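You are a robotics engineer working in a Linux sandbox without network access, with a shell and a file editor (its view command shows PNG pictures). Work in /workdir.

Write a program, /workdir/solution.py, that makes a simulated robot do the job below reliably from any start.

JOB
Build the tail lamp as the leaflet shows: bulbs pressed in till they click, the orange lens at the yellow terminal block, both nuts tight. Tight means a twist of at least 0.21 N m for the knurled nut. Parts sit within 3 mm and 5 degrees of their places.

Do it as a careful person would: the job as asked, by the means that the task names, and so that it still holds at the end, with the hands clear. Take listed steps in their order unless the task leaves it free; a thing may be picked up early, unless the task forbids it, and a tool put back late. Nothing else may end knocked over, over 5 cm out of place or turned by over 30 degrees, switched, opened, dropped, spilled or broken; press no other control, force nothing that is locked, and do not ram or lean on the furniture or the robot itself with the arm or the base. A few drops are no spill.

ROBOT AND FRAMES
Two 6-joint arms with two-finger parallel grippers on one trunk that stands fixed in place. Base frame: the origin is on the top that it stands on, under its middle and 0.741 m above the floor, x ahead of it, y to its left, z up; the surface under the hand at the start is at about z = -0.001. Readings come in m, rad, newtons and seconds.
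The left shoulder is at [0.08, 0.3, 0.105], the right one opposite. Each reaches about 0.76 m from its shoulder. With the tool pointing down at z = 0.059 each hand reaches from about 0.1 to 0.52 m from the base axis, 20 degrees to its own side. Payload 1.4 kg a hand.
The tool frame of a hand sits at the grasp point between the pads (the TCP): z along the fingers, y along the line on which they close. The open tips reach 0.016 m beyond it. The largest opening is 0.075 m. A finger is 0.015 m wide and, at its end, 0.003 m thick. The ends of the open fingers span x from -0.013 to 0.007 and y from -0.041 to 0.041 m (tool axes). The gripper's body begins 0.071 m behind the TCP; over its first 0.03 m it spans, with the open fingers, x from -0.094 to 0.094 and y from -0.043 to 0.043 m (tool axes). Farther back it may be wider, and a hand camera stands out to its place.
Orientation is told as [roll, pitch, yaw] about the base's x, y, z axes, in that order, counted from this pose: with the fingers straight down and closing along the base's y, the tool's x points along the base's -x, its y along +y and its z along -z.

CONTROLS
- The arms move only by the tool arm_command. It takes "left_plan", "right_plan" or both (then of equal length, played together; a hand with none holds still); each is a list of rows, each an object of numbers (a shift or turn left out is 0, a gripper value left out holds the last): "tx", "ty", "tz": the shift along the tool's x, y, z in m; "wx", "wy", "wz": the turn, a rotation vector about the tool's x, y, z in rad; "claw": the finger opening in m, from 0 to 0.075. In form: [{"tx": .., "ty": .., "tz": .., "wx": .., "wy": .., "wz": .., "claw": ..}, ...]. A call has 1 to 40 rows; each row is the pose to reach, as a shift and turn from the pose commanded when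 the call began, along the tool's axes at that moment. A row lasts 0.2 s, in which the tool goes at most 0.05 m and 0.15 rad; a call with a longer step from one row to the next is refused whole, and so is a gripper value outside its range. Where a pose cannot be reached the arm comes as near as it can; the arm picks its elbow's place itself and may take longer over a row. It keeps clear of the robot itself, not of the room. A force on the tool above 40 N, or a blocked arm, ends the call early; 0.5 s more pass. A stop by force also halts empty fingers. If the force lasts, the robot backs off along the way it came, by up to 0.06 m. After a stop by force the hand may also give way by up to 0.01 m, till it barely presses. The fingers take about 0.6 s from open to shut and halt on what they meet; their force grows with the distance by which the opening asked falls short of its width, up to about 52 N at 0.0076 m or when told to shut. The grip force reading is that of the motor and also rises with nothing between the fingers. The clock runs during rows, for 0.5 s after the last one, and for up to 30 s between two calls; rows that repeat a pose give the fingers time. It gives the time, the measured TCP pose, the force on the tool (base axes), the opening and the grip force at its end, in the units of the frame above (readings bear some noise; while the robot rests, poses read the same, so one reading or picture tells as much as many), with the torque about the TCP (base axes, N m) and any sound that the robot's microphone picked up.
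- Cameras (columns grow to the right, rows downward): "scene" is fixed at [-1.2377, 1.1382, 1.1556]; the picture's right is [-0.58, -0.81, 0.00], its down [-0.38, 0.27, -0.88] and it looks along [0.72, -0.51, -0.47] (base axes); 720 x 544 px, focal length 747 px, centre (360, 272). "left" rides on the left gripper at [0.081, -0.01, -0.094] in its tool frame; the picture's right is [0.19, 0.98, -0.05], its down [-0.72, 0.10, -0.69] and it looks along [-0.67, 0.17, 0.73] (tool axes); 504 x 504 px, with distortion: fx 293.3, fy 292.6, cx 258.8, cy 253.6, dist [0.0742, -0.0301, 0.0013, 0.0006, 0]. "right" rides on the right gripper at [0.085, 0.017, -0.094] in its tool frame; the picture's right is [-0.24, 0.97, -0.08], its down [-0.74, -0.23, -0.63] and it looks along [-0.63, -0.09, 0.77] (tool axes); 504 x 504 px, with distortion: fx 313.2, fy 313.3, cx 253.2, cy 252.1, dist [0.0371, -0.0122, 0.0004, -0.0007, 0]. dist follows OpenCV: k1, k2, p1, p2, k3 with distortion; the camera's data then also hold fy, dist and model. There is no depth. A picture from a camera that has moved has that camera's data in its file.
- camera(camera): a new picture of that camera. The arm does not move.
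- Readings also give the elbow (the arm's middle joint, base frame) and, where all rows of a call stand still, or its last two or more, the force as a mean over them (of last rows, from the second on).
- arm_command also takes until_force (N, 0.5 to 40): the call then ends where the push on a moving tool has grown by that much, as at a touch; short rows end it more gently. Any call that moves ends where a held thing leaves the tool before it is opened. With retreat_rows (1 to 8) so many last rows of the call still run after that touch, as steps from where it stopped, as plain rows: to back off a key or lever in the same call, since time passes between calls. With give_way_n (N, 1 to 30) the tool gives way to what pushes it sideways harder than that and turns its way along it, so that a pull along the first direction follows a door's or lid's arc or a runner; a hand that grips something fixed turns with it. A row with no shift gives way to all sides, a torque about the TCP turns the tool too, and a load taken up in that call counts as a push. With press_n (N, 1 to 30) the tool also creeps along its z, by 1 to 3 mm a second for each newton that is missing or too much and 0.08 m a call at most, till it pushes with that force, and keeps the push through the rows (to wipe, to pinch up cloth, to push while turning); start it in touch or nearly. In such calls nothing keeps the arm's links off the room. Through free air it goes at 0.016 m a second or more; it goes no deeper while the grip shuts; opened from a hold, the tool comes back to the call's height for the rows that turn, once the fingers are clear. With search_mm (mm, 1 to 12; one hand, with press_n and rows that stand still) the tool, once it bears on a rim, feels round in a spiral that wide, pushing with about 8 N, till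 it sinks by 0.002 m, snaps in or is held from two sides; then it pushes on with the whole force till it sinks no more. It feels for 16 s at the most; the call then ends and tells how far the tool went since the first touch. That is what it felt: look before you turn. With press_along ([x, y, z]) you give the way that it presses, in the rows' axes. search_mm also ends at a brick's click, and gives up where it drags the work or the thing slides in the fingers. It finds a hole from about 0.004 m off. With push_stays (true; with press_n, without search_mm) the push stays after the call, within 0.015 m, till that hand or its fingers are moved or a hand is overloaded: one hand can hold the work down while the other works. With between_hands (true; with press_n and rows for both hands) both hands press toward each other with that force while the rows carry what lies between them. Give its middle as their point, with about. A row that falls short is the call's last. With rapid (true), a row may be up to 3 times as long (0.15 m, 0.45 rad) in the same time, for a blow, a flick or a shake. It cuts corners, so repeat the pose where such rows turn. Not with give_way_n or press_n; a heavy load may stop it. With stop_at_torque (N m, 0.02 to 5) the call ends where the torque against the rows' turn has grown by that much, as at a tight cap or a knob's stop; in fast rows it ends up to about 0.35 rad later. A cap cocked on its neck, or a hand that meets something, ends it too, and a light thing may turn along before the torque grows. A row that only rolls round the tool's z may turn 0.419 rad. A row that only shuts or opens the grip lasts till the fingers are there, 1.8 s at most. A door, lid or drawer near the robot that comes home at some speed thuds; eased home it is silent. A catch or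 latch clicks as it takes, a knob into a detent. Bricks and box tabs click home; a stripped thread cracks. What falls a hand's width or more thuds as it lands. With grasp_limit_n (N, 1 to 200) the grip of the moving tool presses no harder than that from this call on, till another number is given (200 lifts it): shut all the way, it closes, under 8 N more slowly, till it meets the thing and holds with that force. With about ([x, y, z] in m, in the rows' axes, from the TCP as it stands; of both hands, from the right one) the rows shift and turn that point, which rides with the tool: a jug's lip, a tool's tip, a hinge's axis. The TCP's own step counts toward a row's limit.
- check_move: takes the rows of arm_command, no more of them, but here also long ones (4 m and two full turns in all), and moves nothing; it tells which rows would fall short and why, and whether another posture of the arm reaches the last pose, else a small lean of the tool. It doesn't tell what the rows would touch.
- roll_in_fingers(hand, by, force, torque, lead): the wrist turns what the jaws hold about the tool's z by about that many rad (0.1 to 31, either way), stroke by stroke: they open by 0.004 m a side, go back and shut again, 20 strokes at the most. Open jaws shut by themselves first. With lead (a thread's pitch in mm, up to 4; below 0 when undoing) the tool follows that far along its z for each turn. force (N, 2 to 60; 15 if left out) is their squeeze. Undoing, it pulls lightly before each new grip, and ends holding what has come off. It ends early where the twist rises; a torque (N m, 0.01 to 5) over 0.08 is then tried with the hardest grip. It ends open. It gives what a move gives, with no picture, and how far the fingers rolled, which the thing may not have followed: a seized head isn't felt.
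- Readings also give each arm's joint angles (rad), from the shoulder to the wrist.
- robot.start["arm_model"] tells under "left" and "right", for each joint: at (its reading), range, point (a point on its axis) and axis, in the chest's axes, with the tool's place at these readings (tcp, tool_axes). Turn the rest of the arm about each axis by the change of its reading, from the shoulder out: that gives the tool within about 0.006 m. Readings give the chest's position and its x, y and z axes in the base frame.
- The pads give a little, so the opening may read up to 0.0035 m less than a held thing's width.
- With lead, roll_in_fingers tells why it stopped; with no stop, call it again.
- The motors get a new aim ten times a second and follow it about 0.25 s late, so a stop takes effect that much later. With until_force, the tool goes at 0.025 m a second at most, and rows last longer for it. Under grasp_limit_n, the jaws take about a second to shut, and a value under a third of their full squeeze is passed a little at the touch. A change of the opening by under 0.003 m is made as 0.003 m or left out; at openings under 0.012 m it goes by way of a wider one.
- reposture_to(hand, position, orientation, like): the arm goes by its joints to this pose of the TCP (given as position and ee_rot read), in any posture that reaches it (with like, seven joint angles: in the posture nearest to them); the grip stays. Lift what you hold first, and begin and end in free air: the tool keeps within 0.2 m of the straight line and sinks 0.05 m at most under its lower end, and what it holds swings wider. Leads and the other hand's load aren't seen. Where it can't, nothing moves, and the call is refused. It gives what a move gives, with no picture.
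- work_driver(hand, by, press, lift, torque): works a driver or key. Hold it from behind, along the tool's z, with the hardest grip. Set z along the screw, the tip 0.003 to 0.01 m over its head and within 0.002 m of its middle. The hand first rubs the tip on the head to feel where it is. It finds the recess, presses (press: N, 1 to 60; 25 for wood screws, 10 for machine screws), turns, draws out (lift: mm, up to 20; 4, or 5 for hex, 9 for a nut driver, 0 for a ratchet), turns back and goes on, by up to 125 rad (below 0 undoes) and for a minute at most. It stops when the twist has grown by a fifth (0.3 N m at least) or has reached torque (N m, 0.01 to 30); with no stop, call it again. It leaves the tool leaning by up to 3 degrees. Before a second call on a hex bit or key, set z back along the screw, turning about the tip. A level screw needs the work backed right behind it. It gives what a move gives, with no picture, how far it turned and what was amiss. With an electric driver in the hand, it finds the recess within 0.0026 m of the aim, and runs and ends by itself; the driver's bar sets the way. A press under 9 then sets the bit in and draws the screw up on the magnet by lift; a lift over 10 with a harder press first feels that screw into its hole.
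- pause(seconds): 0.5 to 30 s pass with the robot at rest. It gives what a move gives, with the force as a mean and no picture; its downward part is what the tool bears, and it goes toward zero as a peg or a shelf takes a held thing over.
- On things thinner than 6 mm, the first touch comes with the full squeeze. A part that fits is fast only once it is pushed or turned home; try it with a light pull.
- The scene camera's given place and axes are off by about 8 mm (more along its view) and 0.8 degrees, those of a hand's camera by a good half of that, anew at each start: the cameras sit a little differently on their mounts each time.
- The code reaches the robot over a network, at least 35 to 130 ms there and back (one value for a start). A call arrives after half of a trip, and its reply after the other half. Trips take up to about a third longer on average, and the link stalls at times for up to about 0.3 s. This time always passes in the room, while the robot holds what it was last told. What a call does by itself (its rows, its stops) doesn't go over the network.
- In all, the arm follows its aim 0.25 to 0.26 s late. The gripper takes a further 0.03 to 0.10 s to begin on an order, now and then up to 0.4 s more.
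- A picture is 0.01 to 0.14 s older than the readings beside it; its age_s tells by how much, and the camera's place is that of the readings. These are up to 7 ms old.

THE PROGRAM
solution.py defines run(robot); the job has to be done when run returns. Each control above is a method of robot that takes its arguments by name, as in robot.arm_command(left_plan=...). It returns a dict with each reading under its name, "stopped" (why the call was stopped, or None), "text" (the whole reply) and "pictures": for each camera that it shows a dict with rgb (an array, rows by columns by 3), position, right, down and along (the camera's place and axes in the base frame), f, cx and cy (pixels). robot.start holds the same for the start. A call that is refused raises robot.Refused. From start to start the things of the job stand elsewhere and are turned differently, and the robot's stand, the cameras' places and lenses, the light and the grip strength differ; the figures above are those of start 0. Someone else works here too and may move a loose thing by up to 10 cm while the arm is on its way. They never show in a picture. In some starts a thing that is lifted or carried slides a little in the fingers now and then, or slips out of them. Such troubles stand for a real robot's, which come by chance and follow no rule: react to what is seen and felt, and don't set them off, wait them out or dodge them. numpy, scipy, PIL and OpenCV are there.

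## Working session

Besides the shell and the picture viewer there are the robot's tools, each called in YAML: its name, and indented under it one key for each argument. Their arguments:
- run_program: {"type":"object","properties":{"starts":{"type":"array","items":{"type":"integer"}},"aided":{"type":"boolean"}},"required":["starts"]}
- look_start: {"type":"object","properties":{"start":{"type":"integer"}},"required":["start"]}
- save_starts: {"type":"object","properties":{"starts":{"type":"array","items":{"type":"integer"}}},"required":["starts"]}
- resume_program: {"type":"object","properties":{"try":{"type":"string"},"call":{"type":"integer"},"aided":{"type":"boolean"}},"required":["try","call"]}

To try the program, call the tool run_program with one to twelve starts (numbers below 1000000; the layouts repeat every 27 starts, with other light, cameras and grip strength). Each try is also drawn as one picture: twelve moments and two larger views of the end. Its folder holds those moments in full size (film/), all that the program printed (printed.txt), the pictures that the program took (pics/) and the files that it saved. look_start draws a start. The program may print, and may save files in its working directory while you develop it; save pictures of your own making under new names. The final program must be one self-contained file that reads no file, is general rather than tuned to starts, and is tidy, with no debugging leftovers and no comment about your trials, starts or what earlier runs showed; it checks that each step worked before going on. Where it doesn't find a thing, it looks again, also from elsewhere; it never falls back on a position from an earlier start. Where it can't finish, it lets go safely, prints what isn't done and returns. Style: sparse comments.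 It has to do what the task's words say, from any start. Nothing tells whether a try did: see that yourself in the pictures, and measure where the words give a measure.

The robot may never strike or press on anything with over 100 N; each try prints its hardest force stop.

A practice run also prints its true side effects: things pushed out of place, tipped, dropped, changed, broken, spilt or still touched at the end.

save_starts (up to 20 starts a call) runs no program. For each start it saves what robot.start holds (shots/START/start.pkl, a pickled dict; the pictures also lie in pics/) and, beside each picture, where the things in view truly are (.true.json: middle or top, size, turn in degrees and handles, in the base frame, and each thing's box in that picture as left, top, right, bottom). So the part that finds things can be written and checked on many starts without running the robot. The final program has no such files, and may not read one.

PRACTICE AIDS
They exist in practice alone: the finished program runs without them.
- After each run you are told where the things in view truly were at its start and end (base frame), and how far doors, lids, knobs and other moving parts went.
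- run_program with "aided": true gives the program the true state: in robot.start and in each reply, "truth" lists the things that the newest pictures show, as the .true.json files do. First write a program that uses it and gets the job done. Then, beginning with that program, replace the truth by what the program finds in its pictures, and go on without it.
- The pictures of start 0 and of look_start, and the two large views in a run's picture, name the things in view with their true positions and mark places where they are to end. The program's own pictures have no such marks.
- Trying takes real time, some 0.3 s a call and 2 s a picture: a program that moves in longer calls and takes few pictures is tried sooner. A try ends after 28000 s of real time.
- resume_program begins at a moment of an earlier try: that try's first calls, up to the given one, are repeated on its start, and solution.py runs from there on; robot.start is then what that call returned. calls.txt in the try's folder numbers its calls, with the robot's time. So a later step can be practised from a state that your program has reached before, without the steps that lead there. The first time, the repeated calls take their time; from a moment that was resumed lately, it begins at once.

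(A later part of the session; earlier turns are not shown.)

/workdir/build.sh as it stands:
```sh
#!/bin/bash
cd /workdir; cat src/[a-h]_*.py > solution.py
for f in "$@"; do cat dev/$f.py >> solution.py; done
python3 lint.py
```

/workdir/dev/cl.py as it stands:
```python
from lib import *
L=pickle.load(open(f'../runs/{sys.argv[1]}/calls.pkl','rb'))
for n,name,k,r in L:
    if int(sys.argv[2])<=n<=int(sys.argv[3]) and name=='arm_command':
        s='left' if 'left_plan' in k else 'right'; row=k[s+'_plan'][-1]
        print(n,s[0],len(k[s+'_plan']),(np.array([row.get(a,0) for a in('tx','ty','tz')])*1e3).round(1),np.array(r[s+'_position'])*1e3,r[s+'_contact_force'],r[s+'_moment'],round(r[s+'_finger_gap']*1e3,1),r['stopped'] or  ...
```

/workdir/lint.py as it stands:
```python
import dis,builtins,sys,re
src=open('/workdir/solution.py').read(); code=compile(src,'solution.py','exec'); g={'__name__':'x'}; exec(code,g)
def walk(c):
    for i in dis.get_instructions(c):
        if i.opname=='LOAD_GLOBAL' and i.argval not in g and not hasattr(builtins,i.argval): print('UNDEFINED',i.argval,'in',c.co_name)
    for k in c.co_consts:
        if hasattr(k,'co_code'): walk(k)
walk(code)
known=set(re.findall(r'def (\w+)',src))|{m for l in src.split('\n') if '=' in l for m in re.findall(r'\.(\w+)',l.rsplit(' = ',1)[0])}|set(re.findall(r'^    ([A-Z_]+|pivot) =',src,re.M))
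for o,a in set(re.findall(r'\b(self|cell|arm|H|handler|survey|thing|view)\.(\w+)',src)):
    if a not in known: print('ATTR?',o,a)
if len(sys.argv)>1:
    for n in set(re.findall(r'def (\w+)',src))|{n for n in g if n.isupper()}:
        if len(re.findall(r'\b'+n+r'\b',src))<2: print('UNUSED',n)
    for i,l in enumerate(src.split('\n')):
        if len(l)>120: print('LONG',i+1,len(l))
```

```bash
cd /workdir; cat src/e_cell.py src/f_survey.py
```

```text
# ---------------------------------------------------------------- the two arms among the things

def bearing(azimuth, tilt):
    return np.array([np.cos(azimuth) * np.sin(tilt), np.sin(azimuth) * np.sin(tilt), np.cos(tilt)])


class Cell:
    """Where things are, and how to move and look without touching them."""
    BLIND_FLOOR = 0.09

    def __init__(self, robot):
        self.robot = robot
        self.left, self.right = self.arms = Arm(robot, 'left'), Arm(robot, 'right')
        self.k = MM
        self.things = []
        self.housing = self.board = self.leaflet = None
        self.floor = self.BLIND_FLOOR
        self.racks, self.last_seen, self.failed_grips = {}, {}, []

    def other(self, arm):
        return self.right if arm is self.left else self.left

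    @property
    def table(self):
        return self.board.at(-BOARD * Z)[2]

    def ground(self, P):
        """The height of the table, the board or the lamp's plates under each of the points."""
        heights = np.full(len(P), self.table)
        for thing in [self.board] + self.stack:
            slab = thing.shape[thing is self.board]
            over = (np.abs(thing.local(P)[:, :2]) < slab.half).all(1)
            heights[over] = thing.at(slab.z[1] * Z)[2]
        return heights

    def add(self, kind, T, name=None):
        self.things.append(Thing(kind, T, self.k, name))
        return self.things[-1]

    def forget(self, thing):
        if thing in self.things:
            self.last_seen[thing.name] = thing.T
            self.things.remove(thing)

    def loaded_balls(self, arm, q, gap):
        centres, radii = arm.balls(q, gap)
        if arm.held is None:
            return centres, radii
        load = LOAD_BALLS[arm.held.kind] * self.k
        held = put(arm.grip, load[:, :3])
        sway = 0.1 * norm(held - PAD, axis=1)
        return np.concatenate([centres, put(arm.tool_at(q), held)], -2), np.r_[radii, load[:, 3] + sway]

    def clearance(self, arm, q, gap, ignore=(), floor=None, loaded=True):
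        """The least room round the arm for each of the postures q; room round the robot itself counts less."""
        centres, radii = self.loaded_balls(arm, q, gap) if loaded else arm.balls(q, gap)
        room = (centres[..., 2] - radii)[:, radii < 0.04].min(1) - (self.floor if floor is None else floor)
        for thing in self.things:
            if thing is not arm.held and thing not in ignore:
                near = norm(centres - thing.pivot, axis=-1) < thing.reach + 0.07
                gaps = np.full(near.shape, 0.07)
                gaps[near] = thing.distance(centres[near])
                room = np.minimum(room, (gaps - radii).min(1))
        upper = put(arm.links(q)[1], arm.points[1:3])
        hand = radii < 0.04
        own = to_segment(centres[:, hand], upper[:, :1], upper[:, 1:]) - 0.046
        foot = to_segment(centres[:, hand], arm.base, arm.base + 0.1 * Z) - 0.065
        mast = to_segment(centres, 0 * Z, Z) - 0.065
        room = np.min([room, (np.minimum(own, foot) - radii[hand]).min(1), (mast - radii).min(1)], 0)
        theirs, their_radii = self.other(arm).claimed()
        pick = lambda r: (r > 0.005) | (np.arange(len(r)) % 3 == 0)
        mine, its = pick(radii), pick(their_radii)
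        apart = norm(centres[:, mine, None] - theirs[its], axis=-1) - radii[mine, None] - their_radii[its]
        return np.minimum(room, apart.min((1, 2)) - 0.02)

    def route(self, arm, goal, gap):
        """A clear way in joint space, over raised waypoints if need be."""
        floor = min(self.floor, arm.tool[2, 3] - 0.03, arm.tool_at(goal)[2, 3] - 0.03)
        ends = self.clearance(arm, np.array([arm.q, goal]), gap, floor=floor)

        def raised(q, by):
            return arm.feasible(arm.joints_for(shifted(arm.tool_at(q), by * Z)), 0.03)

        def detours():
            yield []
            for up, down in ((0.02, 0), (0, 0.02), (0.04, 0), (0, 0.04), (0.04, 0.02), (0.05, 0.05), (0.08, 0.08),
                             (0.13, 0.13)):
                yield [raised(arm.q, up), raised(goal, down)]
            for _ in range(60):
                middle = (arm.q + goal) / 2 + RNG.normal(size=6) * 0.35
                yield [raised(arm.q, RNG.uniform(0, 0.06)), raised(middle, 0.05), raised(goal, RNG.uniform(0, 0.06))]

        best, refusals = (-0.008, None), 0
        for via in detours():
            stops = [arm.q] + via + [goal]
            way = np.vstack([np.linspace(a, b, int(np.abs(b - a).max() / 0.04) + 2) for a, b in zip(stops, stops[1:])])
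            gone = np.r_[0, np.cumsum(np.abs(np.diff(way, axis=0)).max(1))]
            wanted = np.minimum(0.014, np.minimum(ends[0] + 0.05 * gone, ends[1] + 0.05 * (gone[-1] - gone)) - 0.002)
            spare = (self.clearance(arm, way, gap, floor=floor) - wanted).min()
            if spare > best[0]:
                if arm.allows(way[1:]):
                    best = (spare, way)
                else:
                    refusals += 1
            if best[0] >= 0 or refusals > 3:
                break
        return best[1]

    def travel(self, arm, goals, gap=None):
        """Goes to the first of the postures that a clear way leads to, and returns its index."""
        arm.trim = np.eye(4)
        for index, goal in enumerate(np.reshape(goals, (-1, 6))[:6]):
            way = self.route(arm, goal, max(arm.gap, gap or 0))
            if way is not None:
                arm.bias = arm.burden(goal)
                if not arm.follow(way, 0.12 if arm.held else 0.17, claw=gap):
                    raise Setback(f'the {arm.side} arm was stopped on its way')
                return index
        raise Setback(f'the {arm.side} arm has no clear way')

    def park(self, arm):
        side = np.sign(arm.base[1])
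        headings = side * np.array([0.9, 0.6, 1.2]) if arm is self.left else np.array([0.2, 0, -0.3])
        R = about(Z, headings)
        goals = arm.joints_for(pose(arm.base + R @ [0.25, 0, 0.13], R @ FINGERS_DOWN))
        if np.abs(goals - arm.q).max(1).min() > 0.1:
            self.travel(arm, goals)

    def blank_view(self, arm, picture):
        view = View(picture)
        view.arm, view.q, view.gap = arm, arm.q + arm.play, arm.gap
        view.T = arm.tool @ arm.mount
        for hull in hand_hulls(arm.gap):
            view.blank(put(arm.tool, hull), arm.mask_margin)
        return view

    def photo(self, arm):
        for each in self.arms:
            each.rest()
        picture = self.robot.camera(camera=arm.side)['pictures'][arm.side]
        view, other = self.blank_view(arm, picture), self.other(arm)
        for hull in hand_hulls(other.gap):
            view.blank(put(other.tool, hull), 4)
        for centre, r in zip(*other.balls(other.q, other.gap)):
            if r > 0.011:
                view.blank(centre + r * circle(0 * Z, 1)[1] @ swing(Z, centre - view.eye).T, 1)
        return view

    def vantages(self, arm, points, toward, distance, loose=0.3, ignore=()):
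        """Postures from which the camera sees the points from about that side and distance, the best first."""
        points = np.reshape(points, (-1, 3))
        target, n = points.mean(0), 7000
        sides = unit(unit(toward) + RNG.normal(size=(n, 3)) * RNG.uniform(0.05, 0.9, (n, 1)))
        stretch, off = RNG.normal(size=n) * 0.2, RNG.normal(size=(n, 3)) * [0.2, 0.15, 0]
        rays = unit([0, -0.36, 1] + off)
        cameras = pose(target + sides * distance * np.exp(stretch)[:, None],
                       turn(sides * RNG.uniform(-np.pi, np.pi, (n, 1))) @ swing(rays, -sides))
        q = arm.joints_for(cameras @ inv(arm.mount))
        cost = (between(sides, toward) / loose) ** 2 + (stretch / 0.2) ** 2 + (norm(off, axis=1) / 0.3) ** 2
        cost += 0.3 * ((q - arm.q) ** 2).sum(1)
        keep = np.flatnonzero(arm.leeway(q) > 0.08)
        frame = self.blank_view(arm, self.robot.start['pictures'][arm.side])
        roomy = cv2.erode(frame.free, np.ones((21, 21), np.uint8))
        cost[keep] += 12 * (1 - roomy[frame.cells(frame.lens(put(inv(cameras[keep]), points)))].mean(1))
        keep, chosen = keep[np.argsort(cost[keep])], []
        for first in range(0, len(keep), 60):
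            batch = keep[first:first + 60]
            chosen += list(batch[self.clearance(arm, q[batch], arm.gap) > 0.014])
            if len(chosen) > 40:
                break
        blockers = [thing for thing in self.things if thing not in ignore]
        centres, radii = self.other(arm).claimed()
        for i in chosen[:60]:
            frame.T = cameras[i]
            past_arm = (to_segment(centres, frame.eye, points[:, None]) > radii).all(1)
            cost[i] += 8 * (1 - (past_arm & unhidden(frame, points, blockers)).mean())
        found = q[sorted(chosen[:60], key=lambda i: cost[i])]
        if len(found) < 4 and distance < 0.36:
            aside = bearing(RNG.uniform(0, 2 * np.pi), 1.2) + unit(toward)
            return np.vstack([found, self.vantages(arm, points, aside, 1.15 * distance, loose, ignore)])
        return found

    def look(self, arm, points, toward=Z, distance=0.2, **options):
        self.travel(arm, self.vantages(arm, points, toward, distance, **options))
        return self.photo(arm)

    def camera_doubt(self, view, joints=np.eye(6) * 0.002 ** 2):
        J = view.arm.jacobian(view.q, view.eye)
        return J @ joints @ J.T + spread(0.3 * MM, 0.3 * MM, 0.001, 0.001)

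    @property
    def lamp(self):
        return [thing for thing in self.things if self.housing in (thing, thing.carrier)]

    @property
    def stack(self):
        return [part for part in self.lamp if part.kind in ('housing', *PLATES)]

    def anchor(self, views, loose={}):
        """Fits the cameras, the lamp and the loose things, which are given with their doubts, to the pictures."""
        doubts = {view: self.camera_doubt(view) * (0.02 if view.arm.placed else 1) for view in views}
        for part in self.lamp:
            part.relative, doubts[part] = part.seat, spread(0.3 * MM, 0.1 * MM, 0.001, 0.002)
        fit([self.board, *self.lamp, *loose], views, self.things, {**doubts, **loose}, (4, 3, 2, 1.5))
        share, count = joint_support(self.lamp, views, self.things)
        if share < 0.42 and count > 120 and self.find_lamp(views, max(share + 0.2, 0.5)):
            fit([self.board, *self.lamp, *loose], views, self.things, {**doubts, **loose}, (4, 3, 2, 1.5))
        for view in views:
            arm = view.arm
            arm.trim, arm.placed = view.T @ inv(arm.tool @ arm.mount) @ arm.trim, True

    def find_lamp(self, views, enough):
        """Looks for the lamp round about its place, and tells whether it has been shifted."""
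        housing, top, results = self.housing, self.stack[-1], []
        below, places = inv(top.T) @ housing.T, top.at(grid(*[range(-110, 111, 5)] * 2, (0,)))
        turns = about(Z, np.radians(range(-45, 46, 3))) @ top.T[:3, :3]
        for T in best_of(scan(top, places, turns, views, [], 4, tile=0.15), 6):
            housing.T = T @ below
            fit(self.lamp, views, self.things, {housing: spread(0.005, 0, 0, 0.04)}, (7, 5, 3, 2))
            share, count = joint_support(self.lamp, views, self.things)
            if share > enough and count > 100:
                results.append((share, housing.T))
        housing.T = housing.seat = best_of(results + [(0, housing.seat)], 1)[0]
        return bool(results)

    def register(self, view, landmarks, doubt):
        """Finds the camera's pose from the landmarks in its picture."""
        start, results = view.T, []
        for M in [np.eye(4)] + likely_motions(landmarks, [view], landmarks, doubt, view.eye):
            view.T = inv(M) @ start
            fit(landmarks, [view], self.things, {view: 4 * doubt})
            share, count = joint_support(landmarks, [view], self.things)
            results.append(((share - 0.25) * count, view.T))
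        view.T = best_of(results, 1)[0]


class Calibration:
    """Finds the housing and its board and, from views of them, the errors of the joints and camera mounts."""
    OFFSETS = [0.003, 0.012, 0.012, 0.04, 0.035, 0.045]
    STAND = [0.01, 0.005, 0.003, 0.006, 0.018, 0.015]
    MOUNT = np.diag([0.003, 0.003, 0.006, 0.007, 0.007, 0.007]) ** 2

    def __init__(self, cell):
        self.cell, self.views, self.sightings = cell, [], []
        self.mounts = {}
        for arm in cell.arms:
            R = np.kron(np.eye(2), arm.mount[:3, :3])
            self.mounts[arm] = (arm.mount, R @ self.MOUNT @ R.T)
        self.x = np.zeros(41)

    def run(self):
        cell = self.cell
        self.find_housing()
        for arm in cell.arms:
            home = np.arctan2(*(arm.base - cell.housing.pivot)[1::-1])
            cell.park(cell.other(arm))
            for azimuth, tilt, distance, x, y in self.tour(arm):
                spots = cell.housing.pivot + [x, y, 0] + np.outer([-0.09, 0, 0.09], cell.housing.T[:3, 0])
                self.sight(cell.look(arm, spots, bearing(home + azimuth, tilt), distance))
            arm.mask_margin = 2
            if cell.board is None:
                self.find_board()
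            self.refine()
        for arm in cell.arms:
            if sum(view.arm is arm for view, *_ in self.sightings) < 5:
                raise Setback(f'the {arm.side} arm could not be calibrated')

    def tour(self, arm):
        if arm is self.cell.left:
            return [(0, 0.4, 0.25, 0, 0), (1.3, 0.5, 0.25, 0, 0), (-1.3, 0.4, 0.27, 0, 0.03), (0.5, 0.8, 0.2, 0.04, 0),
                    (0.6, 0.4, 0.3, 0.08, 0.14), (-1.5, 0.8, 0.2, 0, 0), (1.8, 0.8, 0.22, 0, 0.05),
                    (0, 0, 0.18, 0, -0.03), (2.0, 0.4, 0.27, 0.06, 0.15), (-0.7, 0.5, 0.28, 0.05, 0.12)]
        return [(0, 0.5, 0.27, 0, 0), (0.8, 0.7, 0.26, 0, 0), (-0.8, 0.7, 0.26, 0.02, 0), (0, 1.0, 0.3, 0.03, 0),
                (0, 0.3, 0.2, 0, -0.06), (0.6, 1.0, 0.22, 0, -0.03), (-0.7, 1.0, 0.22, 0.02, -0.03),
                (0.1, 0.75, 0.36, 0.04, -0.03), (-1.4, 0.4, 0.24, 0.03, -0.05), (1.4, 0.4, 0.24, 0.03, -0.05)]

    def find_housing(self):
        cell = self.cell
        housing = Thing('housing', np.eye(4), MM)
        for x, y in ((0.26, 0.17), (0.3, 0.3), (0.28, 0.05), (0.38, 0.17), (0.25, 0.42), (0.2, 0.15)):
            view = cell.look(cell.left, grid((x - 0.05, x + 0.05), (y - 0.15, y, y + 0.15), (0.02,)), Z, 0.3)
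            places = grid(x + np.arange(-0.12, 0.12, 0.005), y + np.arange(-0.14, 0.14, 0.005), (0.003,))
            guesses = scan(housing, places, about(Z, np.radians(range(-130, -49, 4))), [view], [], 4, tile=0.3)
            doubt, starts = spread(0.008, 0.018, 0.04, 0.03), []
            for housing.T in best_of(guesses, 8):
                starts += [M @ housing.T for M in likely_motions([housing], [view], [], doubt, housing.pivot, count=2)]
            if best_fit(housing, starts, [view], [], doubt) > 0.6 and support(housing, [view], [])[1] > 120:
                cell.housing = housing
                cell.things.append(housing)
                self.origin = pose(housing.T[:3, 3], about(Z, np.arctan2(housing.T[1, 0], housing.T[0, 0])))
< truncated lines 291-306 >
...) for P in (inner, outer))
                scores = scores + (np.clip(a - b, -0.2, 0.2) * view.sees(outer) * view.sees(inner)).sum(1)
            guesses.append((scores.max(), poses[scores.argmax()]))
        board.T = max(guesses, key=lambda guess: guess[0])[1]
        for view in self.views:
            view.T = view.arm.tool_at(view.q) @ view.arm.mount
        doubts = {board: spread(0.005, 0, 0, 0.03), **dict.fromkeys(self.views, spread(0.003, 0.003, 0.012, 0.012))}
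        fit([cell.housing, board], self.views, cell.things, doubts, (9, 7, 5, 3, 2))
        if support(board, views, cell.things)[0] < 0.4:
            raise Setback('the board was not found')
        cell.board = board
        cell.things.append(board)

    @property
    def landmarks(self):
        return [thing for thing in (self.cell.housing, self.cell.board) if thing]

    def sight(self, view):
        self.views.append(view)
        q = view.q + view.arm.sag(view.q)
        poses = np.array([self.seen_from_housing(x, view.arm, q) for x in self.x + 1e-5 * np.eye(len(self.x))])
        poses[:, :3, 3] *= self.cell.k
        J = twist_of(self.cell.housing.T @ poses @ inv(view.T), view.eye).T / 1e-5
        doubt = 2 * J @ self.covariance @ J.T + 4 * self.cell.camera_doubt(view)
        self.cell.register(view, self.landmarks, doubt)
        self.record(view)
        self.solve()

    def record(self, view):
        cell = self.cell
        share, count = support(cell.housing, [view], cell.things)
        if share < 0.55 or count < (30 if cell.board else 80):
            return
        left = fit(self.landmarks, [view], cell.things, {view: spread(0.02, 0.02, 0.1, 0.1)}, (2, 1.5))[view]
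        relative = inv(cell.housing.T) @ view.T
        relative[:3, 3] /= cell.k
        doubt = left + cell.camera_doubt(view, np.eye(6) * 0.0012 ** 2)
        self.sightings.append((view, view.q + view.arm.sag(view.q), relative, inv(np.linalg.cholesky(doubt))))

    def unpack(self, x):
        housing = twist(np.r_[x[:3], 0, 0, x[3]], self.origin[:3, 3]) @ self.origin
        return housing, MM * (1 + x[4]), dict(zip(self.cell.arms, x[5:].reshape(2, 3, 6)))

    def chain(self, arm, errors):
        mount = self.mounts[arm][0]
        return twist(errors[0], arm.base), errors[1], twist(errors[2], mount[:3, 3]) @ mount

    def seen_from_housing(self, x, arm, q):
        housing, k, errors = self.unpack(x)
        stand, offset, mount = self.chain(arm, errors[arm])
        relative = inv(housing) @ stand @ arm.forward(q + offset) @ mount
        relative[:3, 3] /= k
        return relative

    def misfit(self, x):
        housing, k, errors = self.unpack(x)
        terms = [x[:4] / 0.1, [(housing[2, 3] - 0.004) / 0.015, x[4] / 0.05]]
        for arm, error in errors.items():
            stand, offset, mount = self.chain(arm, error)
            terms += [error[0] / self.STAND, error[1] / self.OFFSETS,
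                      np.linalg.solve(np.linalg.cholesky(self.mounts[arm][1]), error[2])]
            own = [sighting[1:] for sighting in self.sightings if sighting[0].arm is arm]
            if own:
                q, relative, white = map(np.array, zip(*own))
                relative[:, :3, 3] *= k
                seen, expected = housing @ relative, stand @ arm.forward(q + offset) @ mount
                miss = np.einsum('nij,nj->ni', white, np.c_[(seen - expected)[:, :3, 3], turn_of(seen @ inv(expected))])
                terms.append((miss / (1 + (miss ** 2).sum(1, keepdims=True) / 25) ** 0.35).ravel())
        return np.concatenate(terms)

    def solve(self):
        cell = self.cell
        result = least_squares(self.misfit, self.x, x_scale=0.01, max_nfev=25, ftol=1e-4)
        self.x, self.covariance = result.x, inv(result.jac.T @ result.jac)
        housing, k, errors = self.unpack(self.x)
        if cell.board:
            relative = inv(cell.housing.T) @ cell.board.T
            cell.board.T, cell.board.k = housing @ pose(relative[:3, 3] * k / cell.k, relative[:3, :3]), k
        cell.housing.T, cell.housing.k, cell.k = housing, k, k
        for arm in cell.arms:
            arm.stand, arm.offset, arm.mount = self.chain(arm, errors[arm])

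    def refine(self):
        cell = self.cell
        for _ in range(2):
            for view in self.views:
                view.T = view.arm.tool_at(view.q) @ view.arm.mount
            doubts = {view: spread(0.005, 0.005, 0.02, 0.02) for view in self.views}
            fit(self.landmarks, self.views, cell.things, {cell.board: spread(0.003, 0, 0, 0.01), **doubts})
            self.sightings = []
            for view in self.views:
                self.record(view)
            self.solve()


# ---------------------------------------------------------------- finding the parts

def patches(z):
    return grid((-95, -84, -28, 28, 84, 95), (-19, 19), (z,))


MARKS = {**{f'{tint} lens': [(tint, ring(11, 27))] for tint in ('orange', 'red', 'white')},
         'nut': [('brass', ring(8, 16.3))], 'bulb': [('white', ring(8.5, 34))],
         'reflector': [], 'gasket': [('cork', patches(6.2))], 'bezel': [('black', patches(5))]}
LENSES = ('orange lens', 'red lens', 'white lens')
SMALL_PARTS = {**dict.fromkeys(LENSES, 1), 'bulb': 3, 'nut': 2}


def credit(thing, views, scene):
    """From 0 to 1, how well outline and colours bear the thing out."""
    P, good = agreement(thing, views, scene)
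    share, count = good.sum() / (len(good) + 4), len(good)
    if thing.kind in PLATES:
        x, y, _ = thing.local(P).T
        features = [good[(np.digitize(x, (-90, -28, 28, 90)) == i) & (np.abs(y) < 27)] for i in range(5)]
        shares = [feature.mean() for feature in features if len(feature) > 7]
        share = (share + min(shares)) / 2 + 0.05 if len(shares) > 2 else 0
    for tint, P in MARKS[thing.name]:
        shares, counts = tint_share(tint, thing.at(P), views, scene + [thing])
        share *= min(1, (shares @ counts + 1) / (counts.sum() + 1) / 0.6)
    return share * min(1, count / 25)


class Survey:
    def __init__(self, cell):
        self.cell = cell

    def run(self, views):
        cell = self.cell
        self.find_block(views)
        self.find_leaflet([view for view in views if view.arm is cell.right])
        cell.add('holders', cell.board.T)
        self.find_plates(PLATES, cell.board.at([505, 10, 10]))
        cell.park(cell.right)
        views = [view for view in views if view.arm is cell.left]
        views += [self.glance(cell.left, cell.board.at([x, y, 10]))
                  for x, y in ((130, 80), (-30, 110), (-160, 110), (-190, -40))]
        for name, count in SMALL_PARTS.items():
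            self.search(name, self.places(cell.board.at([0, 30, 0]), (0.2, 0.28)), views, count)
        cell.floor = cell.board.T[2, 3] + 0.04

    def find_plates(self, names, middle):
        cell, missing = self.cell, list(names)
        for azimuth, x, y in ((3.1, 0, 0), (-1.5, 0.04, 0), (1.5, -0.04, 0), (0, 0.08, 0.05), (3.1, 0, -0.08),
                              (-1.5, 0, 0.1), (3.1, 0.12, 0), (1.5, -0.08, 0)):
            view = self.glance(cell.right, middle + [x, y, 0], bearing(azimuth, 0.3), 0.3, 0.12)
            missing = [name for name in missing if not self.search(name, self.places(middle, (0.18, 0.12)), [view])]
            if not missing:
                break

    def glance(self, arm, point, toward=Z, distance=0.23, size=0.06):
        cell = self.cell
        view = cell.look(arm, point + ring(size, 0, 6), toward, distance, loose=0.45)
        cell.anchor([view])
        return view

    def find_block(self, views):
        """Turns the housing's frame so that the terminal block is at its negative end."""
        housing, spots = self.cell.housing, BLOCK + grid((-10, 0, 10), (-4, 2), (0,))
        here, there = (tint_share('brass', housing.at(spots * [s, s, 1]), views, [housing])[0].mean() for s in (1, -1))
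        if abs(here - there) < 0.2:
            raise Setback('the yellow terminal block was not found')
        if there > here:
            housing.T = housing.T @ pose(R=about(Z, np.pi))
        housing.seat = housing.T
        self.cell.add('block', housing.T).ride(housing).seat = np.eye(4)

    def find_leaflet(self, views):
        cell = self.cell
        leaflet, others = Thing('leaflet', np.eye(4), MM), [cell.housing]
        places = cell.board.at(grid(np.arange(0, 400, 4), np.arange(135, 300, 4), (2 - BOARD,)))
        turns = about(Z, np.radians(range(-6, 7, 2))) @ cell.board.T[:3, :3] @ about(X, LEAFLET_LEAN)
        guesses = scan(leaflet, places, turns, views, others, 2.5, tile=0.2)
        if best_fit(leaflet, best_of(guesses, 4), views, others, spread(0.004, 0.002, 0.01, 0.02)) > 0.35:
            cell.leaflet.T = leaflet.T

    def places(self, middle, half, step=0.003):
        P = middle + grid(*(np.arange(-h, h, step) for h in half), (0,))
        P[:, 2] = self.cell.ground(P)
        return P

    def proposals(self, name, places, views):
        cell, kind = self.cell, name.split()[-1]
        probe = Thing('glass' if kind == 'bulb' else kind, np.eye(4), cell.k)
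        tint, mark = ('white', 0 * Z) if kind == 'bulb' else (MARKS[name][0][0], MARKS[name][0][1][0] * cell.k)
        if kind == 'bulb':
            places = np.vstack([places + z * cell.k * Z for z in (GLASS_R, 18, GLASS)])
        for other in cell.things:
            places = places[other.distance(places + probe.pivot) > 0.003]
        shares, counts = tint_share(tint, places + mark, views, cell.things)
        places = places[shares >= 0.5]
        if not len(places):
            return []
        scores = sweep(probe, places, views, cell.things, 2.5)
        count, foot = (12, GLASS * cell.k * Z) if kind == 'bulb' else (6, 0 * Z)
        return [pose(places[i] - foot) for i in peaks(places, scores, 0.014, count) if scores[i] > 0.08]

    def plate_proposals(self, name, places, views):
        """One view finds a plate on its rack; two find it wherever it has fallen."""
        cell = self.cell
        yaws, heights = (range(-90, 90, 3), (-4, 10, 26)) if len(views) > 1 else (range(-24, 25, 3), (10,))
        places = np.unique(np.round(places / 0.006) * [0.006, 0.006, 0], axis=0)
        places = np.vstack([places + cell.board.at(z * Z) * Z for z in heights])
        turns = about(Z, np.radians(yaws)) @ cell.board.T[:3, :3]
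        scores, poses = map(np.array, zip(*scan(Thing(name, np.eye(4), cell.k), places, turns, views, [], 4, 0.15)))
        return poses[peaks(put(poses, np.outer([-0.1, 0.1], X))[..., :2].reshape(-1, 4), scores, 0.03, 5)]

    def examine(self, thing, views):
        """Fits a proposed thing to the views, in whichever way it lies."""
        scene, T = self.cell.things, thing.T
        if thing.kind in PLATES:
            if track(thing, views, scene, spread(0.003, 0.004, 0.04, 0.025), draws=600, count=2) < 0.7 and views[1:]:
                track(thing, views, scene, spread(0.004, 0.01, 0.14, 0.025), draws=4000, count=3)
        elif thing.kind == 'bulb':
            glass = Thing('glass', pose(thing.pivot), thing.k)
            if best_fit(glass, [glass.T], views, scene, spread(0.003, 0.004, 0, 0)) < 0.35:
                return 0
            thing.T = shifted(glass.T, -GLASS * thing.k * Z)
            starts = [thing.T] + orient_bulb(thing, self.stable_axes(glass.pivot), views, scene)
            best_fit(thing, starts, views, scene, spread(0.003, 0.004, 0.12, 0.12))
        elif 0.25 < best_fit(thing, [T], views, scene, spread(0.003, 0.004, 0.04, 0)) < 0.72:
            places = T[:3, 3] + grid(*[np.arange(-12, 13, 1.5)] * 2, np.arange(-6, 7, 2)) * MM
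            leaning = scan(thing, places, turn(ring(0.24, 0)), views, [], 1.5, tile=1)
            best_fit(thing, [thing.T] + best_of(leaning, 2), views, scene, spread(0.003, 0.004, 0.1, 0))
        return credit(thing, views, scene) * len(views) / (len(views) + 0.3)

    def stable_axes(self, glass):
        """The axes that a bulb with its glass there can have: it stands upright unless the glass rests on something."""
        cell = self.cell
        room = min(glass[2] - cell.table, *(thing.distance(glass) for thing in cell.things))
        in_socket = norm(cell.housing.local(glass) - grid(SOCKETS, (0,), (43,)), axis=1).min() < 6
        if in_socket or room > (GLASS_R + 3.5) * cell.k:
            return [Z]
        axes = unit(np.vstack([ring(1, z, 20) for z in (0.7, 0.18, -0.18)]))
        ends = glass - GLASS * cell.k * axes
        return axes[ends[:, 2] > cell.ground(ends).min() - 0.002]

    def is_known(self, thing):
        return any(other.kind == thing.kind and other.distance(thing.pivot) < 0.006 for other in self.cell.things)

    def search(self, name, places, views, wanted=1, guesses=()):
        """Adds up to so many things of that name that the views show at the places."""
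        cell, found, taken = self.cell, [], []
        for T in [*guesses, *(self.plate_proposals if name in PLATES else self.proposals)(name, places, views)]:
            thing = Thing(name.split()[-1], T, cell.k, name)
            near = sorted((v for v in views if v.sees(T[:3, 3])), key=lambda v: norm(v.eye - T[:3, 3]))[:6]
            if near:
                merit = self.examine(thing, near)
                expected = any(norm((thing.T - guess)[:3, 3]) < 0.004 for guess in guesses)
                found.append((merit + 0.06 * expected, thing))
        for merit, thing in sorted(found, key=lambda entry: -entry[0]):
            if len(taken) < wanted and merit > 0.55 and not self.is_known(thing):
                taken.append(thing)
                cell.things.append(thing)
                cell.racks.setdefault(name, thing.T)
        return taken

    def gather(self, name, guesses):
        """All parts of that name; those whose place is not known are looked for."""
        known = [thing for thing in self.cell.things if thing.name == name]
        return known + [self.hunt(name, guesses) for _ in range(len(known), SMALL_PARTS.get(name, 1))]

    def hunt(self, name, guesses):
        """Looks for a missing part, first where it was seen last, then all over the table."""
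        cell = self.cell
        guesses = [cell.last_seen.get(name, cell.board.T), *guesses]
        last = guesses[0][:3, 3]
        spots = cell.board.at(grid((-280, -120, 40, 200, 360, 520), (-70, 90), (0,)))
        for spot in [np.r_[last[:2], spots[0, 2]], *sorted(spots, key=lambda spot: norm(spot - last))]:
            arm = cell.left if spot[1] > -0.03 else cell.right
            cell.park(cell.other(arm))
            azimuth = np.arctan2(*(arm.base - spot)[1::-1]) + RNG.uniform(-0.5, 0.5)
            views = [self.glance(arm, spot, bearing(azimuth + side, 0.4), 0.25) for side in (-1, 1)]
            found = self.search(name, self.places(spot, (0.16, 0.16)), views, 1, guesses)
            if found:
                return found[0]
        raise Setback(f'the {name} was not found')
```

resume_program:
  try: "048_start199"
  call: 203

```text
start 199: the program ran to its end; ended at 263 s after 0 calls; force stops 0; side effects: none; picture: runs/049_start199/film.png
truly, at the start (base frame, m): lamp housing middle [0.236, 0.144, 0.026], turned -93.0 degrees; reflector plate middle [0.209, -0.296, 0.014], turned -93.0 degrees; cork gasket middle [0.284, -0.3, 0.015], turned 87.0 degrees; lamp bezel middle [0.371, -0.299, 0.013], turned 91.0 degrees; orange lens middle [0.367, 0.056, 0.014], turned 74.0 degrees; red lens middle [0.444, 0.265, 0.011], turned 5.0 degrees; white lens middle [0.361, 0.165, 0.014], turned 157.0 degrees; push-in bulb middle [0.326, 0.275, 0.01], turned 80.0 degrees; push-in bulb middle [0.451, 0.351, 0.003], turned 3.0 degrees; knurled nut middle [0.325, 0.377, 0.008], turned 63.0 degrees; knurled nut middle [0.388, 0.381, 0.008], turned -50.0 degrees; plate board middle [0.28, -0.299, 0.003], turned -93.0 degrees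; lamp board middle [0.307, 0.205, 0.001], turned -93.0 degrees; tail lamp leaflet middle [0.584, -0.054, 0.126], turned -94.0 degrees
truly, at the end (base frame, m): lamp housing middle [0.236, 0.144, 0.026], turned -93.0 degrees; reflector plate middle [0.28, 0.12, 0.018], turned -93.0 degrees; cork gasket middle [0.284, -0.301, 0.015], turned 87.0 degrees; lamp bezel middle [0.371, -0.299, 0.013], turned 91.0 degrees; orange lens middle [0.367, 0.056, 0.014], turned 74.0 degrees; red lens middle [0.444, 0.265, 0.011], turned 5.0 degrees; white lens middle [0.361, 0.165, 0.014], turned 157.0 degrees; push-in bulb middle [0.262, 0.309, 0.018], turned 98.0 degrees; push-in bulb middle [0.451, 0.351, 0.003], turned 3.0 degrees; knurled nut middle [0.325, 0.377, 0.008], turned 63.0 degrees; knurled nut middle [0.388, 0.381, 0.008], turned -50.0 degrees; lamp board middle [0.307, 0.205, 0.001], turned -93.0 degrees; tail lamp leaflet middle [0.584, -0.054, 0.126], turned -94.0 degrees; plate board middle [0.28, -0.299, 0.003], turned -93.0 degrees
```

```bash
cd /workdir; cat runs/049_start199/log.txt | tail -20 | cut -c1-220; cat runs/049_start199/printed.txt | tail
```

```text
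EXC Traceback (most recent call last):
  File "solution.py", line 2269, in run
    job = resume(robot, '048', 203); cell = job.cell
  File "solution.py", line 2236, in resume
    if (f.name, f.x) not in steps: f.thing = min((t for t in cell.lamp if t.name == f.name), key=lambda t: abs(t.seat[0, 3] / cell.k - f.x))
                                             ~~~^^^^^^^^^^^^^^^^^^^^^^^^^^^^^^^^^^^^^^^^^^^^^^^^^^^^^^^^^^^^^^^^^^^^^^^^^^^^^^^^^^^^^^^^^^^^
ValueError: min() iterable argument is empty
```

```bash
cd /workdir; sed -i "s|key=lambda t: abs(t.seat\[0, 3\] / cell.k - f.x))|key=lambda t: abs(t.seat[0, 3] / cell.k - f.x), default=None)|" dev/hooks.py; ./build.sh dbg hooks drop r_x
```

```text
(no output)
```

resume_program:
  try: "048_start199"
  call: 203

```text
start 199: the program ran to its end; ended at 615 s after 214 calls; force stops 0; side effects: none; picture: runs/050_start199/film.png
truly, at the start (base frame, m): lamp housing middle [0.236, 0.144, 0.026], turned -93.0 degrees; reflector plate middle [0.209, -0.296, 0.014], turned -93.0 degrees; cork gasket middle [0.284, -0.3, 0.015], turned 87.0 degrees; lamp bezel middle [0.371, -0.299, 0.013], turned 91.0 degrees; orange lens middle [0.367, 0.056, 0.014], turned 74.0 degrees; red lens middle [0.444, 0.265, 0.011], turned 5.0 degrees; white lens middle [0.361, 0.165, 0.014], turned 157.0 degrees; push-in bulb middle [0.326, 0.275, 0.01], turned 80.0 degrees; push-in bulb middle [0.451, 0.351, 0.003], turned 3.0 degrees; knurled nut middle [0.325, 0.377, 0.008], turned 63.0 degrees; knurled nut middle [0.388, 0.381, 0.008], turned -50.0 degrees; plate board middle [0.28, -0.299, 0.003], turned -93.0 degrees; lamp board middle [0.307, 0.205, 0.001], turned -93.0 degrees; tail lamp leaflet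 middle [0.584, -0.054, 0.126], turned -94.0 degrees
truly, at the end (base frame, m): lamp housing middle [0.237, 0.144, 0.026], turned -93.0 degrees; reflector plate middle [0.31, 0.113, 0.003], turned -93.0 degrees; cork gasket middle [0.284, -0.301, 0.015], turned 87.0 degrees; lamp bezel middle [0.371, -0.299, 0.013], turned 91.0 degrees; orange lens middle [0.367, 0.056, 0.014], turned 74.0 degrees; red lens middle [0.445, 0.265, 0.011], turned 5.0 degrees; white lens middle [0.361, 0.165, 0.014], turned 157.0 degrees; push-in bulb middle [0.262, 0.309, 0.018], turned 98.0 degrees; push-in bulb middle [0.322, 0.276, 0.01], turned 146.0 degrees; push-in bulb middle [0.451, 0.351, 0.003], turned 3.0 degrees; knurled nut middle [0.325, 0.377, 0.008], turned 63.0 degrees; knurled nut middle [0.388, 0.381, 0.008], turned -50.0 degrees; lamp board middle [0.308, 0.205, 0.001], turned -93.0 degrees; tail lamp leaflet middle [0.584, -0.054, 0.126], turned -94.0 degrees; plate board middle [0.28, -0.299, 0.003], turned -93.0 degrees; roof sign middle [0.186, 0.088, -0.358], turned -93.0 degrees
```

```bash
cd /workdir; grep -v "settle\|CHECKP\|STEP" runs/050_start199/log.txt | cut -c1-200 | head -70
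```

```text
214 SEARCH reflector [] [0.41 0.41 0.41] cpu 7
222 SEARCH reflector [] [0.38 0.34 0.33] cpu 14
230 SEARCH reflector [array([277.32, 122.63,  19.28])] [0.81 0.43 0.39] cpu 20
236 PRINT Setback: the reflector had fallen against the housing.
247 SEARCH reflector [array([279.34, 122.25,  18.4 ])] [0.84 0.84 0.38] cpu 28
253 PRINT Setback: the reflector had fallen against the housing.
264 SEARCH reflector [array([284.03, 121.59,  16.82])] [0.84 0.84 0.45] cpu 35
270 PRINT Setback: the reflector had fallen against the housing.
281 SEARCH reflector [array([284.93, 121.5 ,  16.52])] [0.84 0.84 0.39] cpu 42
287 PRINT Setback: the reflector had fallen against the housing.
298 SEARCH reflector [array([285.67, 121.43,  16.27])] [0.82 0.82 0.37] cpu 49
304 PRINT Setback: the reflector had fallen against the housing.
315 SEARCH reflector [array([286.36, 121.21,  16.06])] [0.81 0.81 0.46] cpu 56
321 PRINT Setback: the reflector had fallen against the housing.
332 SEARCH reflector [array([286.78, 121.09,  16.22])] [0.8  0.79 0.32] cpu 63
338 PRINT Setback: the reflector had fallen against the housing.
349 SEARCH reflector [array([293.47, 120.76,   4.39])] [0.87 0.85 0.32] cpu 70
355 PRINT Setback: the reflector had fallen against the housing.
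366 SEARCH reflector [array([305.17, 120.43,   4.17])] [0.89 0.89 0.42] cpu 77
368 GRASP right reflector [305.17 120.43   4.17] [-0.01 -0.    1.  ] cost 4.8 tilt -20.0 gap 68
  track grasp reflector 0.95 credit 0.95 [ 0.51 -0.11  0.14 -1.84  7.19 -2.07]
383 PRINT Setback: the reflector could not be reached as it lies.
397 SEARCH reflector [array([305.17, 120.33,   4.22])] [0.88 0.86 0.41] cpu 85
399 GRASP right reflector [305.17 120.33   4.22] [-0.02 -0.    1.  ] cost 8.2 tilt -15.0 gap 61
  track grasp reflector 0.93 credit 0.79 [ 0.13 -0.28  0.09 -1.28 14.98  0.28]
415 LIFT reflector 18.0 [2.0, 3.5, -2.3] [-0.05, 0.0, 0.05]
417 PRINT Setback: the reflector has slipped.
EXC Traceback (most recent call last):
  File "solution.py", line 2272, in run
    job.work()
    ~~~~~~~~^^
  File "solution.py", line 2052, in work
    raise Setback('too many attempts failed')
<run_path>.Setback: too many attempts failed
```

View /workdir/runs/050_start199/film.png

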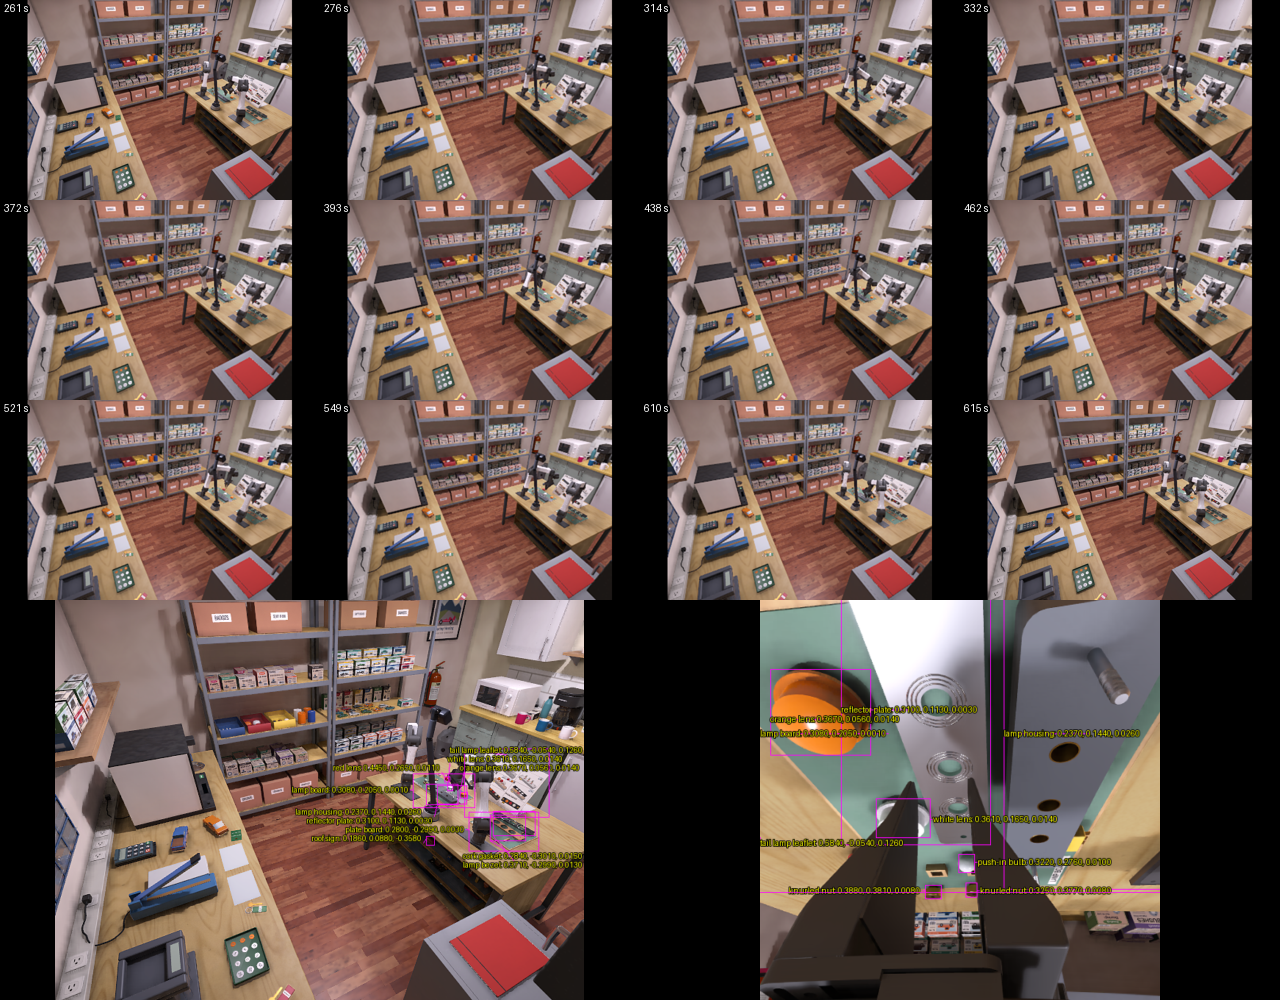

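```bash
cd /workdir/dev; python3 cl.py 050_start199 230 237; python3 cl.py 050_start199 349 356;  python3 cl.py 050_start199 368 384; python3 cl.py 050_start199 404 418
```

```text
232 l 9 [-92.2  50.5  44.9] [278.9 116.7  73.2] [-3.4, 2.3, -1.7] [-0.05, 0.02, 0.07] 3.2  
233 l 5 [ 7.9  0.5 31.2] [279.1 116.8  45.8] [-0.7, 0.3, 1.4] [0.03, 0.06, 0.01] 3.2  
234 l 7 [ 2.1 -0.8 17.9] [282.7 114.7  29.6] [-0.2, -0.5, 1.1] [-0.02, 0.0, 0.01] 3.2  
235 l 13 [-46.8  -5.9  14. ] [290.8 115.9  28.2] [-7.5, 1.0, 8.9] [-0.03, 0.08, 0.06] 3.2  
236 l 11 [ 28.7   0.7 -63.3] [290.2 113.3  66.3] [-0.1, -0.8, -2.4] [-0.11, -0.04, -0.02] 3.2  
237 l 1 [0.9 0.1 6.5] [290.1 113.1  65.9] [-2.4, 2.5, -0.4] [-0.04, -0.03, -0.03] 3.2  
351 l 10 [ -6.4 -10.5 109.5] [296.2 115.5  59. ] [0.8, -0.1, 2.6] [0.01, 0.07, -0.03] 2.0  
352 l 5 [ 4.3 -2.2 27.7] [294.2 114.6  30.6] [0.0, 0.4, 1.3] [0.02, 0.07, -0.04] 2.0  
353 l 7 [ 0.7  2.6 17.9] [294.8 116.3  20.6] [-3.6, 1.8, 6.3] [0.07, 0.09, 0.09] 2.0  
354 l 9 [-29.2   5.1  -3.2] [310.2 117.2  17.4] [-4.8, 1.7, 0.7] [0.04, 0.03, 0.03] 2.0  
355 l 9 [  7.4  -3.1 -50.2] [309.5 116.3  57.1] [0.3, -0.3, -1.1] [-0.04, -0.06, -0.01] 2.0  
356 l 1 [1.7 1.5 5.7] [309.9 116.5  56.7] [0.5, -0.5, 0.1] [0.01, 0.0, 0.04] 2.0  
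368 l 16 [ 75.5 371.9  -8.9] [218.3 498.3 129.4] [3.9, 2.4, 2.1] [0.04, 0.02, 0.06] 10.0  
370 r 16 [-94.8 369.4  58.9] [313.2 118.1  59. ] [2.2, 2.6, 2.0] [-0.07, 0.04, -0.07] 68.0  
374 r 4 [13.8  0.9 21.7] [312.7 116.9  38.9] [1.6, 0.8, 1.8] [-0.05, 0.04, -0.05] 68.0  
375 r 1 [-6.6 -0.7 -8.1] [311.6 117.6  39.3] [-2.4, -3.9, -1.2] [0.03, -0.01, 0.03] 68.0  
376 r 1 [ 1.  -3.2 -0.7] [314.1 116.1  39.5] [-0.3, -1.2, -0.4] [-0.04, 0.02, 0.0] 68.0  
377 r 1 [-2.   2.8  0.2] [312.1 118.3  39.9] [-2.2, -4.8, -0.6] [0.02, 0.01, 0.0] 68.0  
378 r 6 [14.5  1.4 25.9] [315.7 120.3  24. ] [1.2, 0.7, 1.9] [-0.03, 0.09, -0.04] 68.0  
379 r 1 [-2.8  2.  -4.3] [315.1 121.2  23.6] [3.3, 2.5, 3.1] [-0.04, 0.17, 0.02] 67.8  
380 r 1 [ 2.1  0.7 -0.6] [316.2 120.3  23.5] [2.3, 3.8, 5.1] [-0.06, 0.2, -0.02] 68.0  
381 r 1 [1.6 1.7 5.1] [315.4 120.8  22.9] [-1.0, -2.3, 1.7] [0.06, 0.04, -0.03] 68.0  
382 r 1 [-1.7 -0.3 -4.5] [315.3 121.   23.2] [1.9, 0.8, 1.7] [-0.15, 0.08, 0.0] 68.0  
383 r 1 [0.9 0.4 0.4] [315.3 120.9  23.3] [2.9, 3.7, 3.1] [-0.08, 0.15, 0.01] 68.0  
384 r 1 [-5.8 -5.  -4.2] [315.6 121.   23.4] [0.5, -2.1, 1.0] [0.02, 0.07, -0.01] 68.0  
405 r 4 [12.  -0.7 22.3] [309.1  81.1  38.5] [0.2, 0.4, 1.6] [-0.01, -0.01, -0.01] 60.8  
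406 r 1 [-4.4 -3.  -8.1] [310.9  81.3  38.2] [-0.4, -0.2, 0.2] [0.02, 0.06, 0.01] 60.8  
407 r 6 [ 9.2  5.1 26.2] [311.2  82.6  22.3] [-0.9, -1.0, 0.6] [-0.03, -0.01, 0.0] 60.8  
408 r 1 [-1.9 -0.6 -4.4] [310.7  82.9  22.7] [1.7, 4.1, 3.0] [-0.1, 0.12, -0.03] 60.8  
409 r 1 [2.9 0.4 3.8] [310.8  82.7  22.4] [-1.4, -3.4, 2.3] [0.02, 0.07, -0.03] 60.8  
410 r 1 [-0.2  1.3  0.8] [310.1  83.3  22.2] [-1.0, -2.9, 3.6] [0.05, 0.08, 0.02] 60.8  
411 r 1 [ 1.2 -1.   0.3] [310.2  83.3  22.2] [-0.5, -0.4, 2.5] [-0.09, 0.07, 0.02] 60.8  
412 r 1 [-0.2 -0.2  0. ] [310.2  83.3  22.2] [-0.6, -1.0, 4.1] [-0.04, 0.1, 0.0] 60.8  
413 r 2 [0. 0. 0.] [310.2  83.   22.1] [-1.8, -2.3, 2.9] [0.07, -0.03, 0.04] 51.2  
414 r 6 [-19.6  -3.7 -41.5] [310.5  82.7  40.1] [2.0, 3.5, -2.3] [-0.05, 0.0, 0.05] 51.2  
415 r 5 [ -3.4  -2.8 -19.2] [311.6  83.3  60.5] [-1.7, -2.0, -2.4] [0.04, -0.04, 0.01] 52.0  
```

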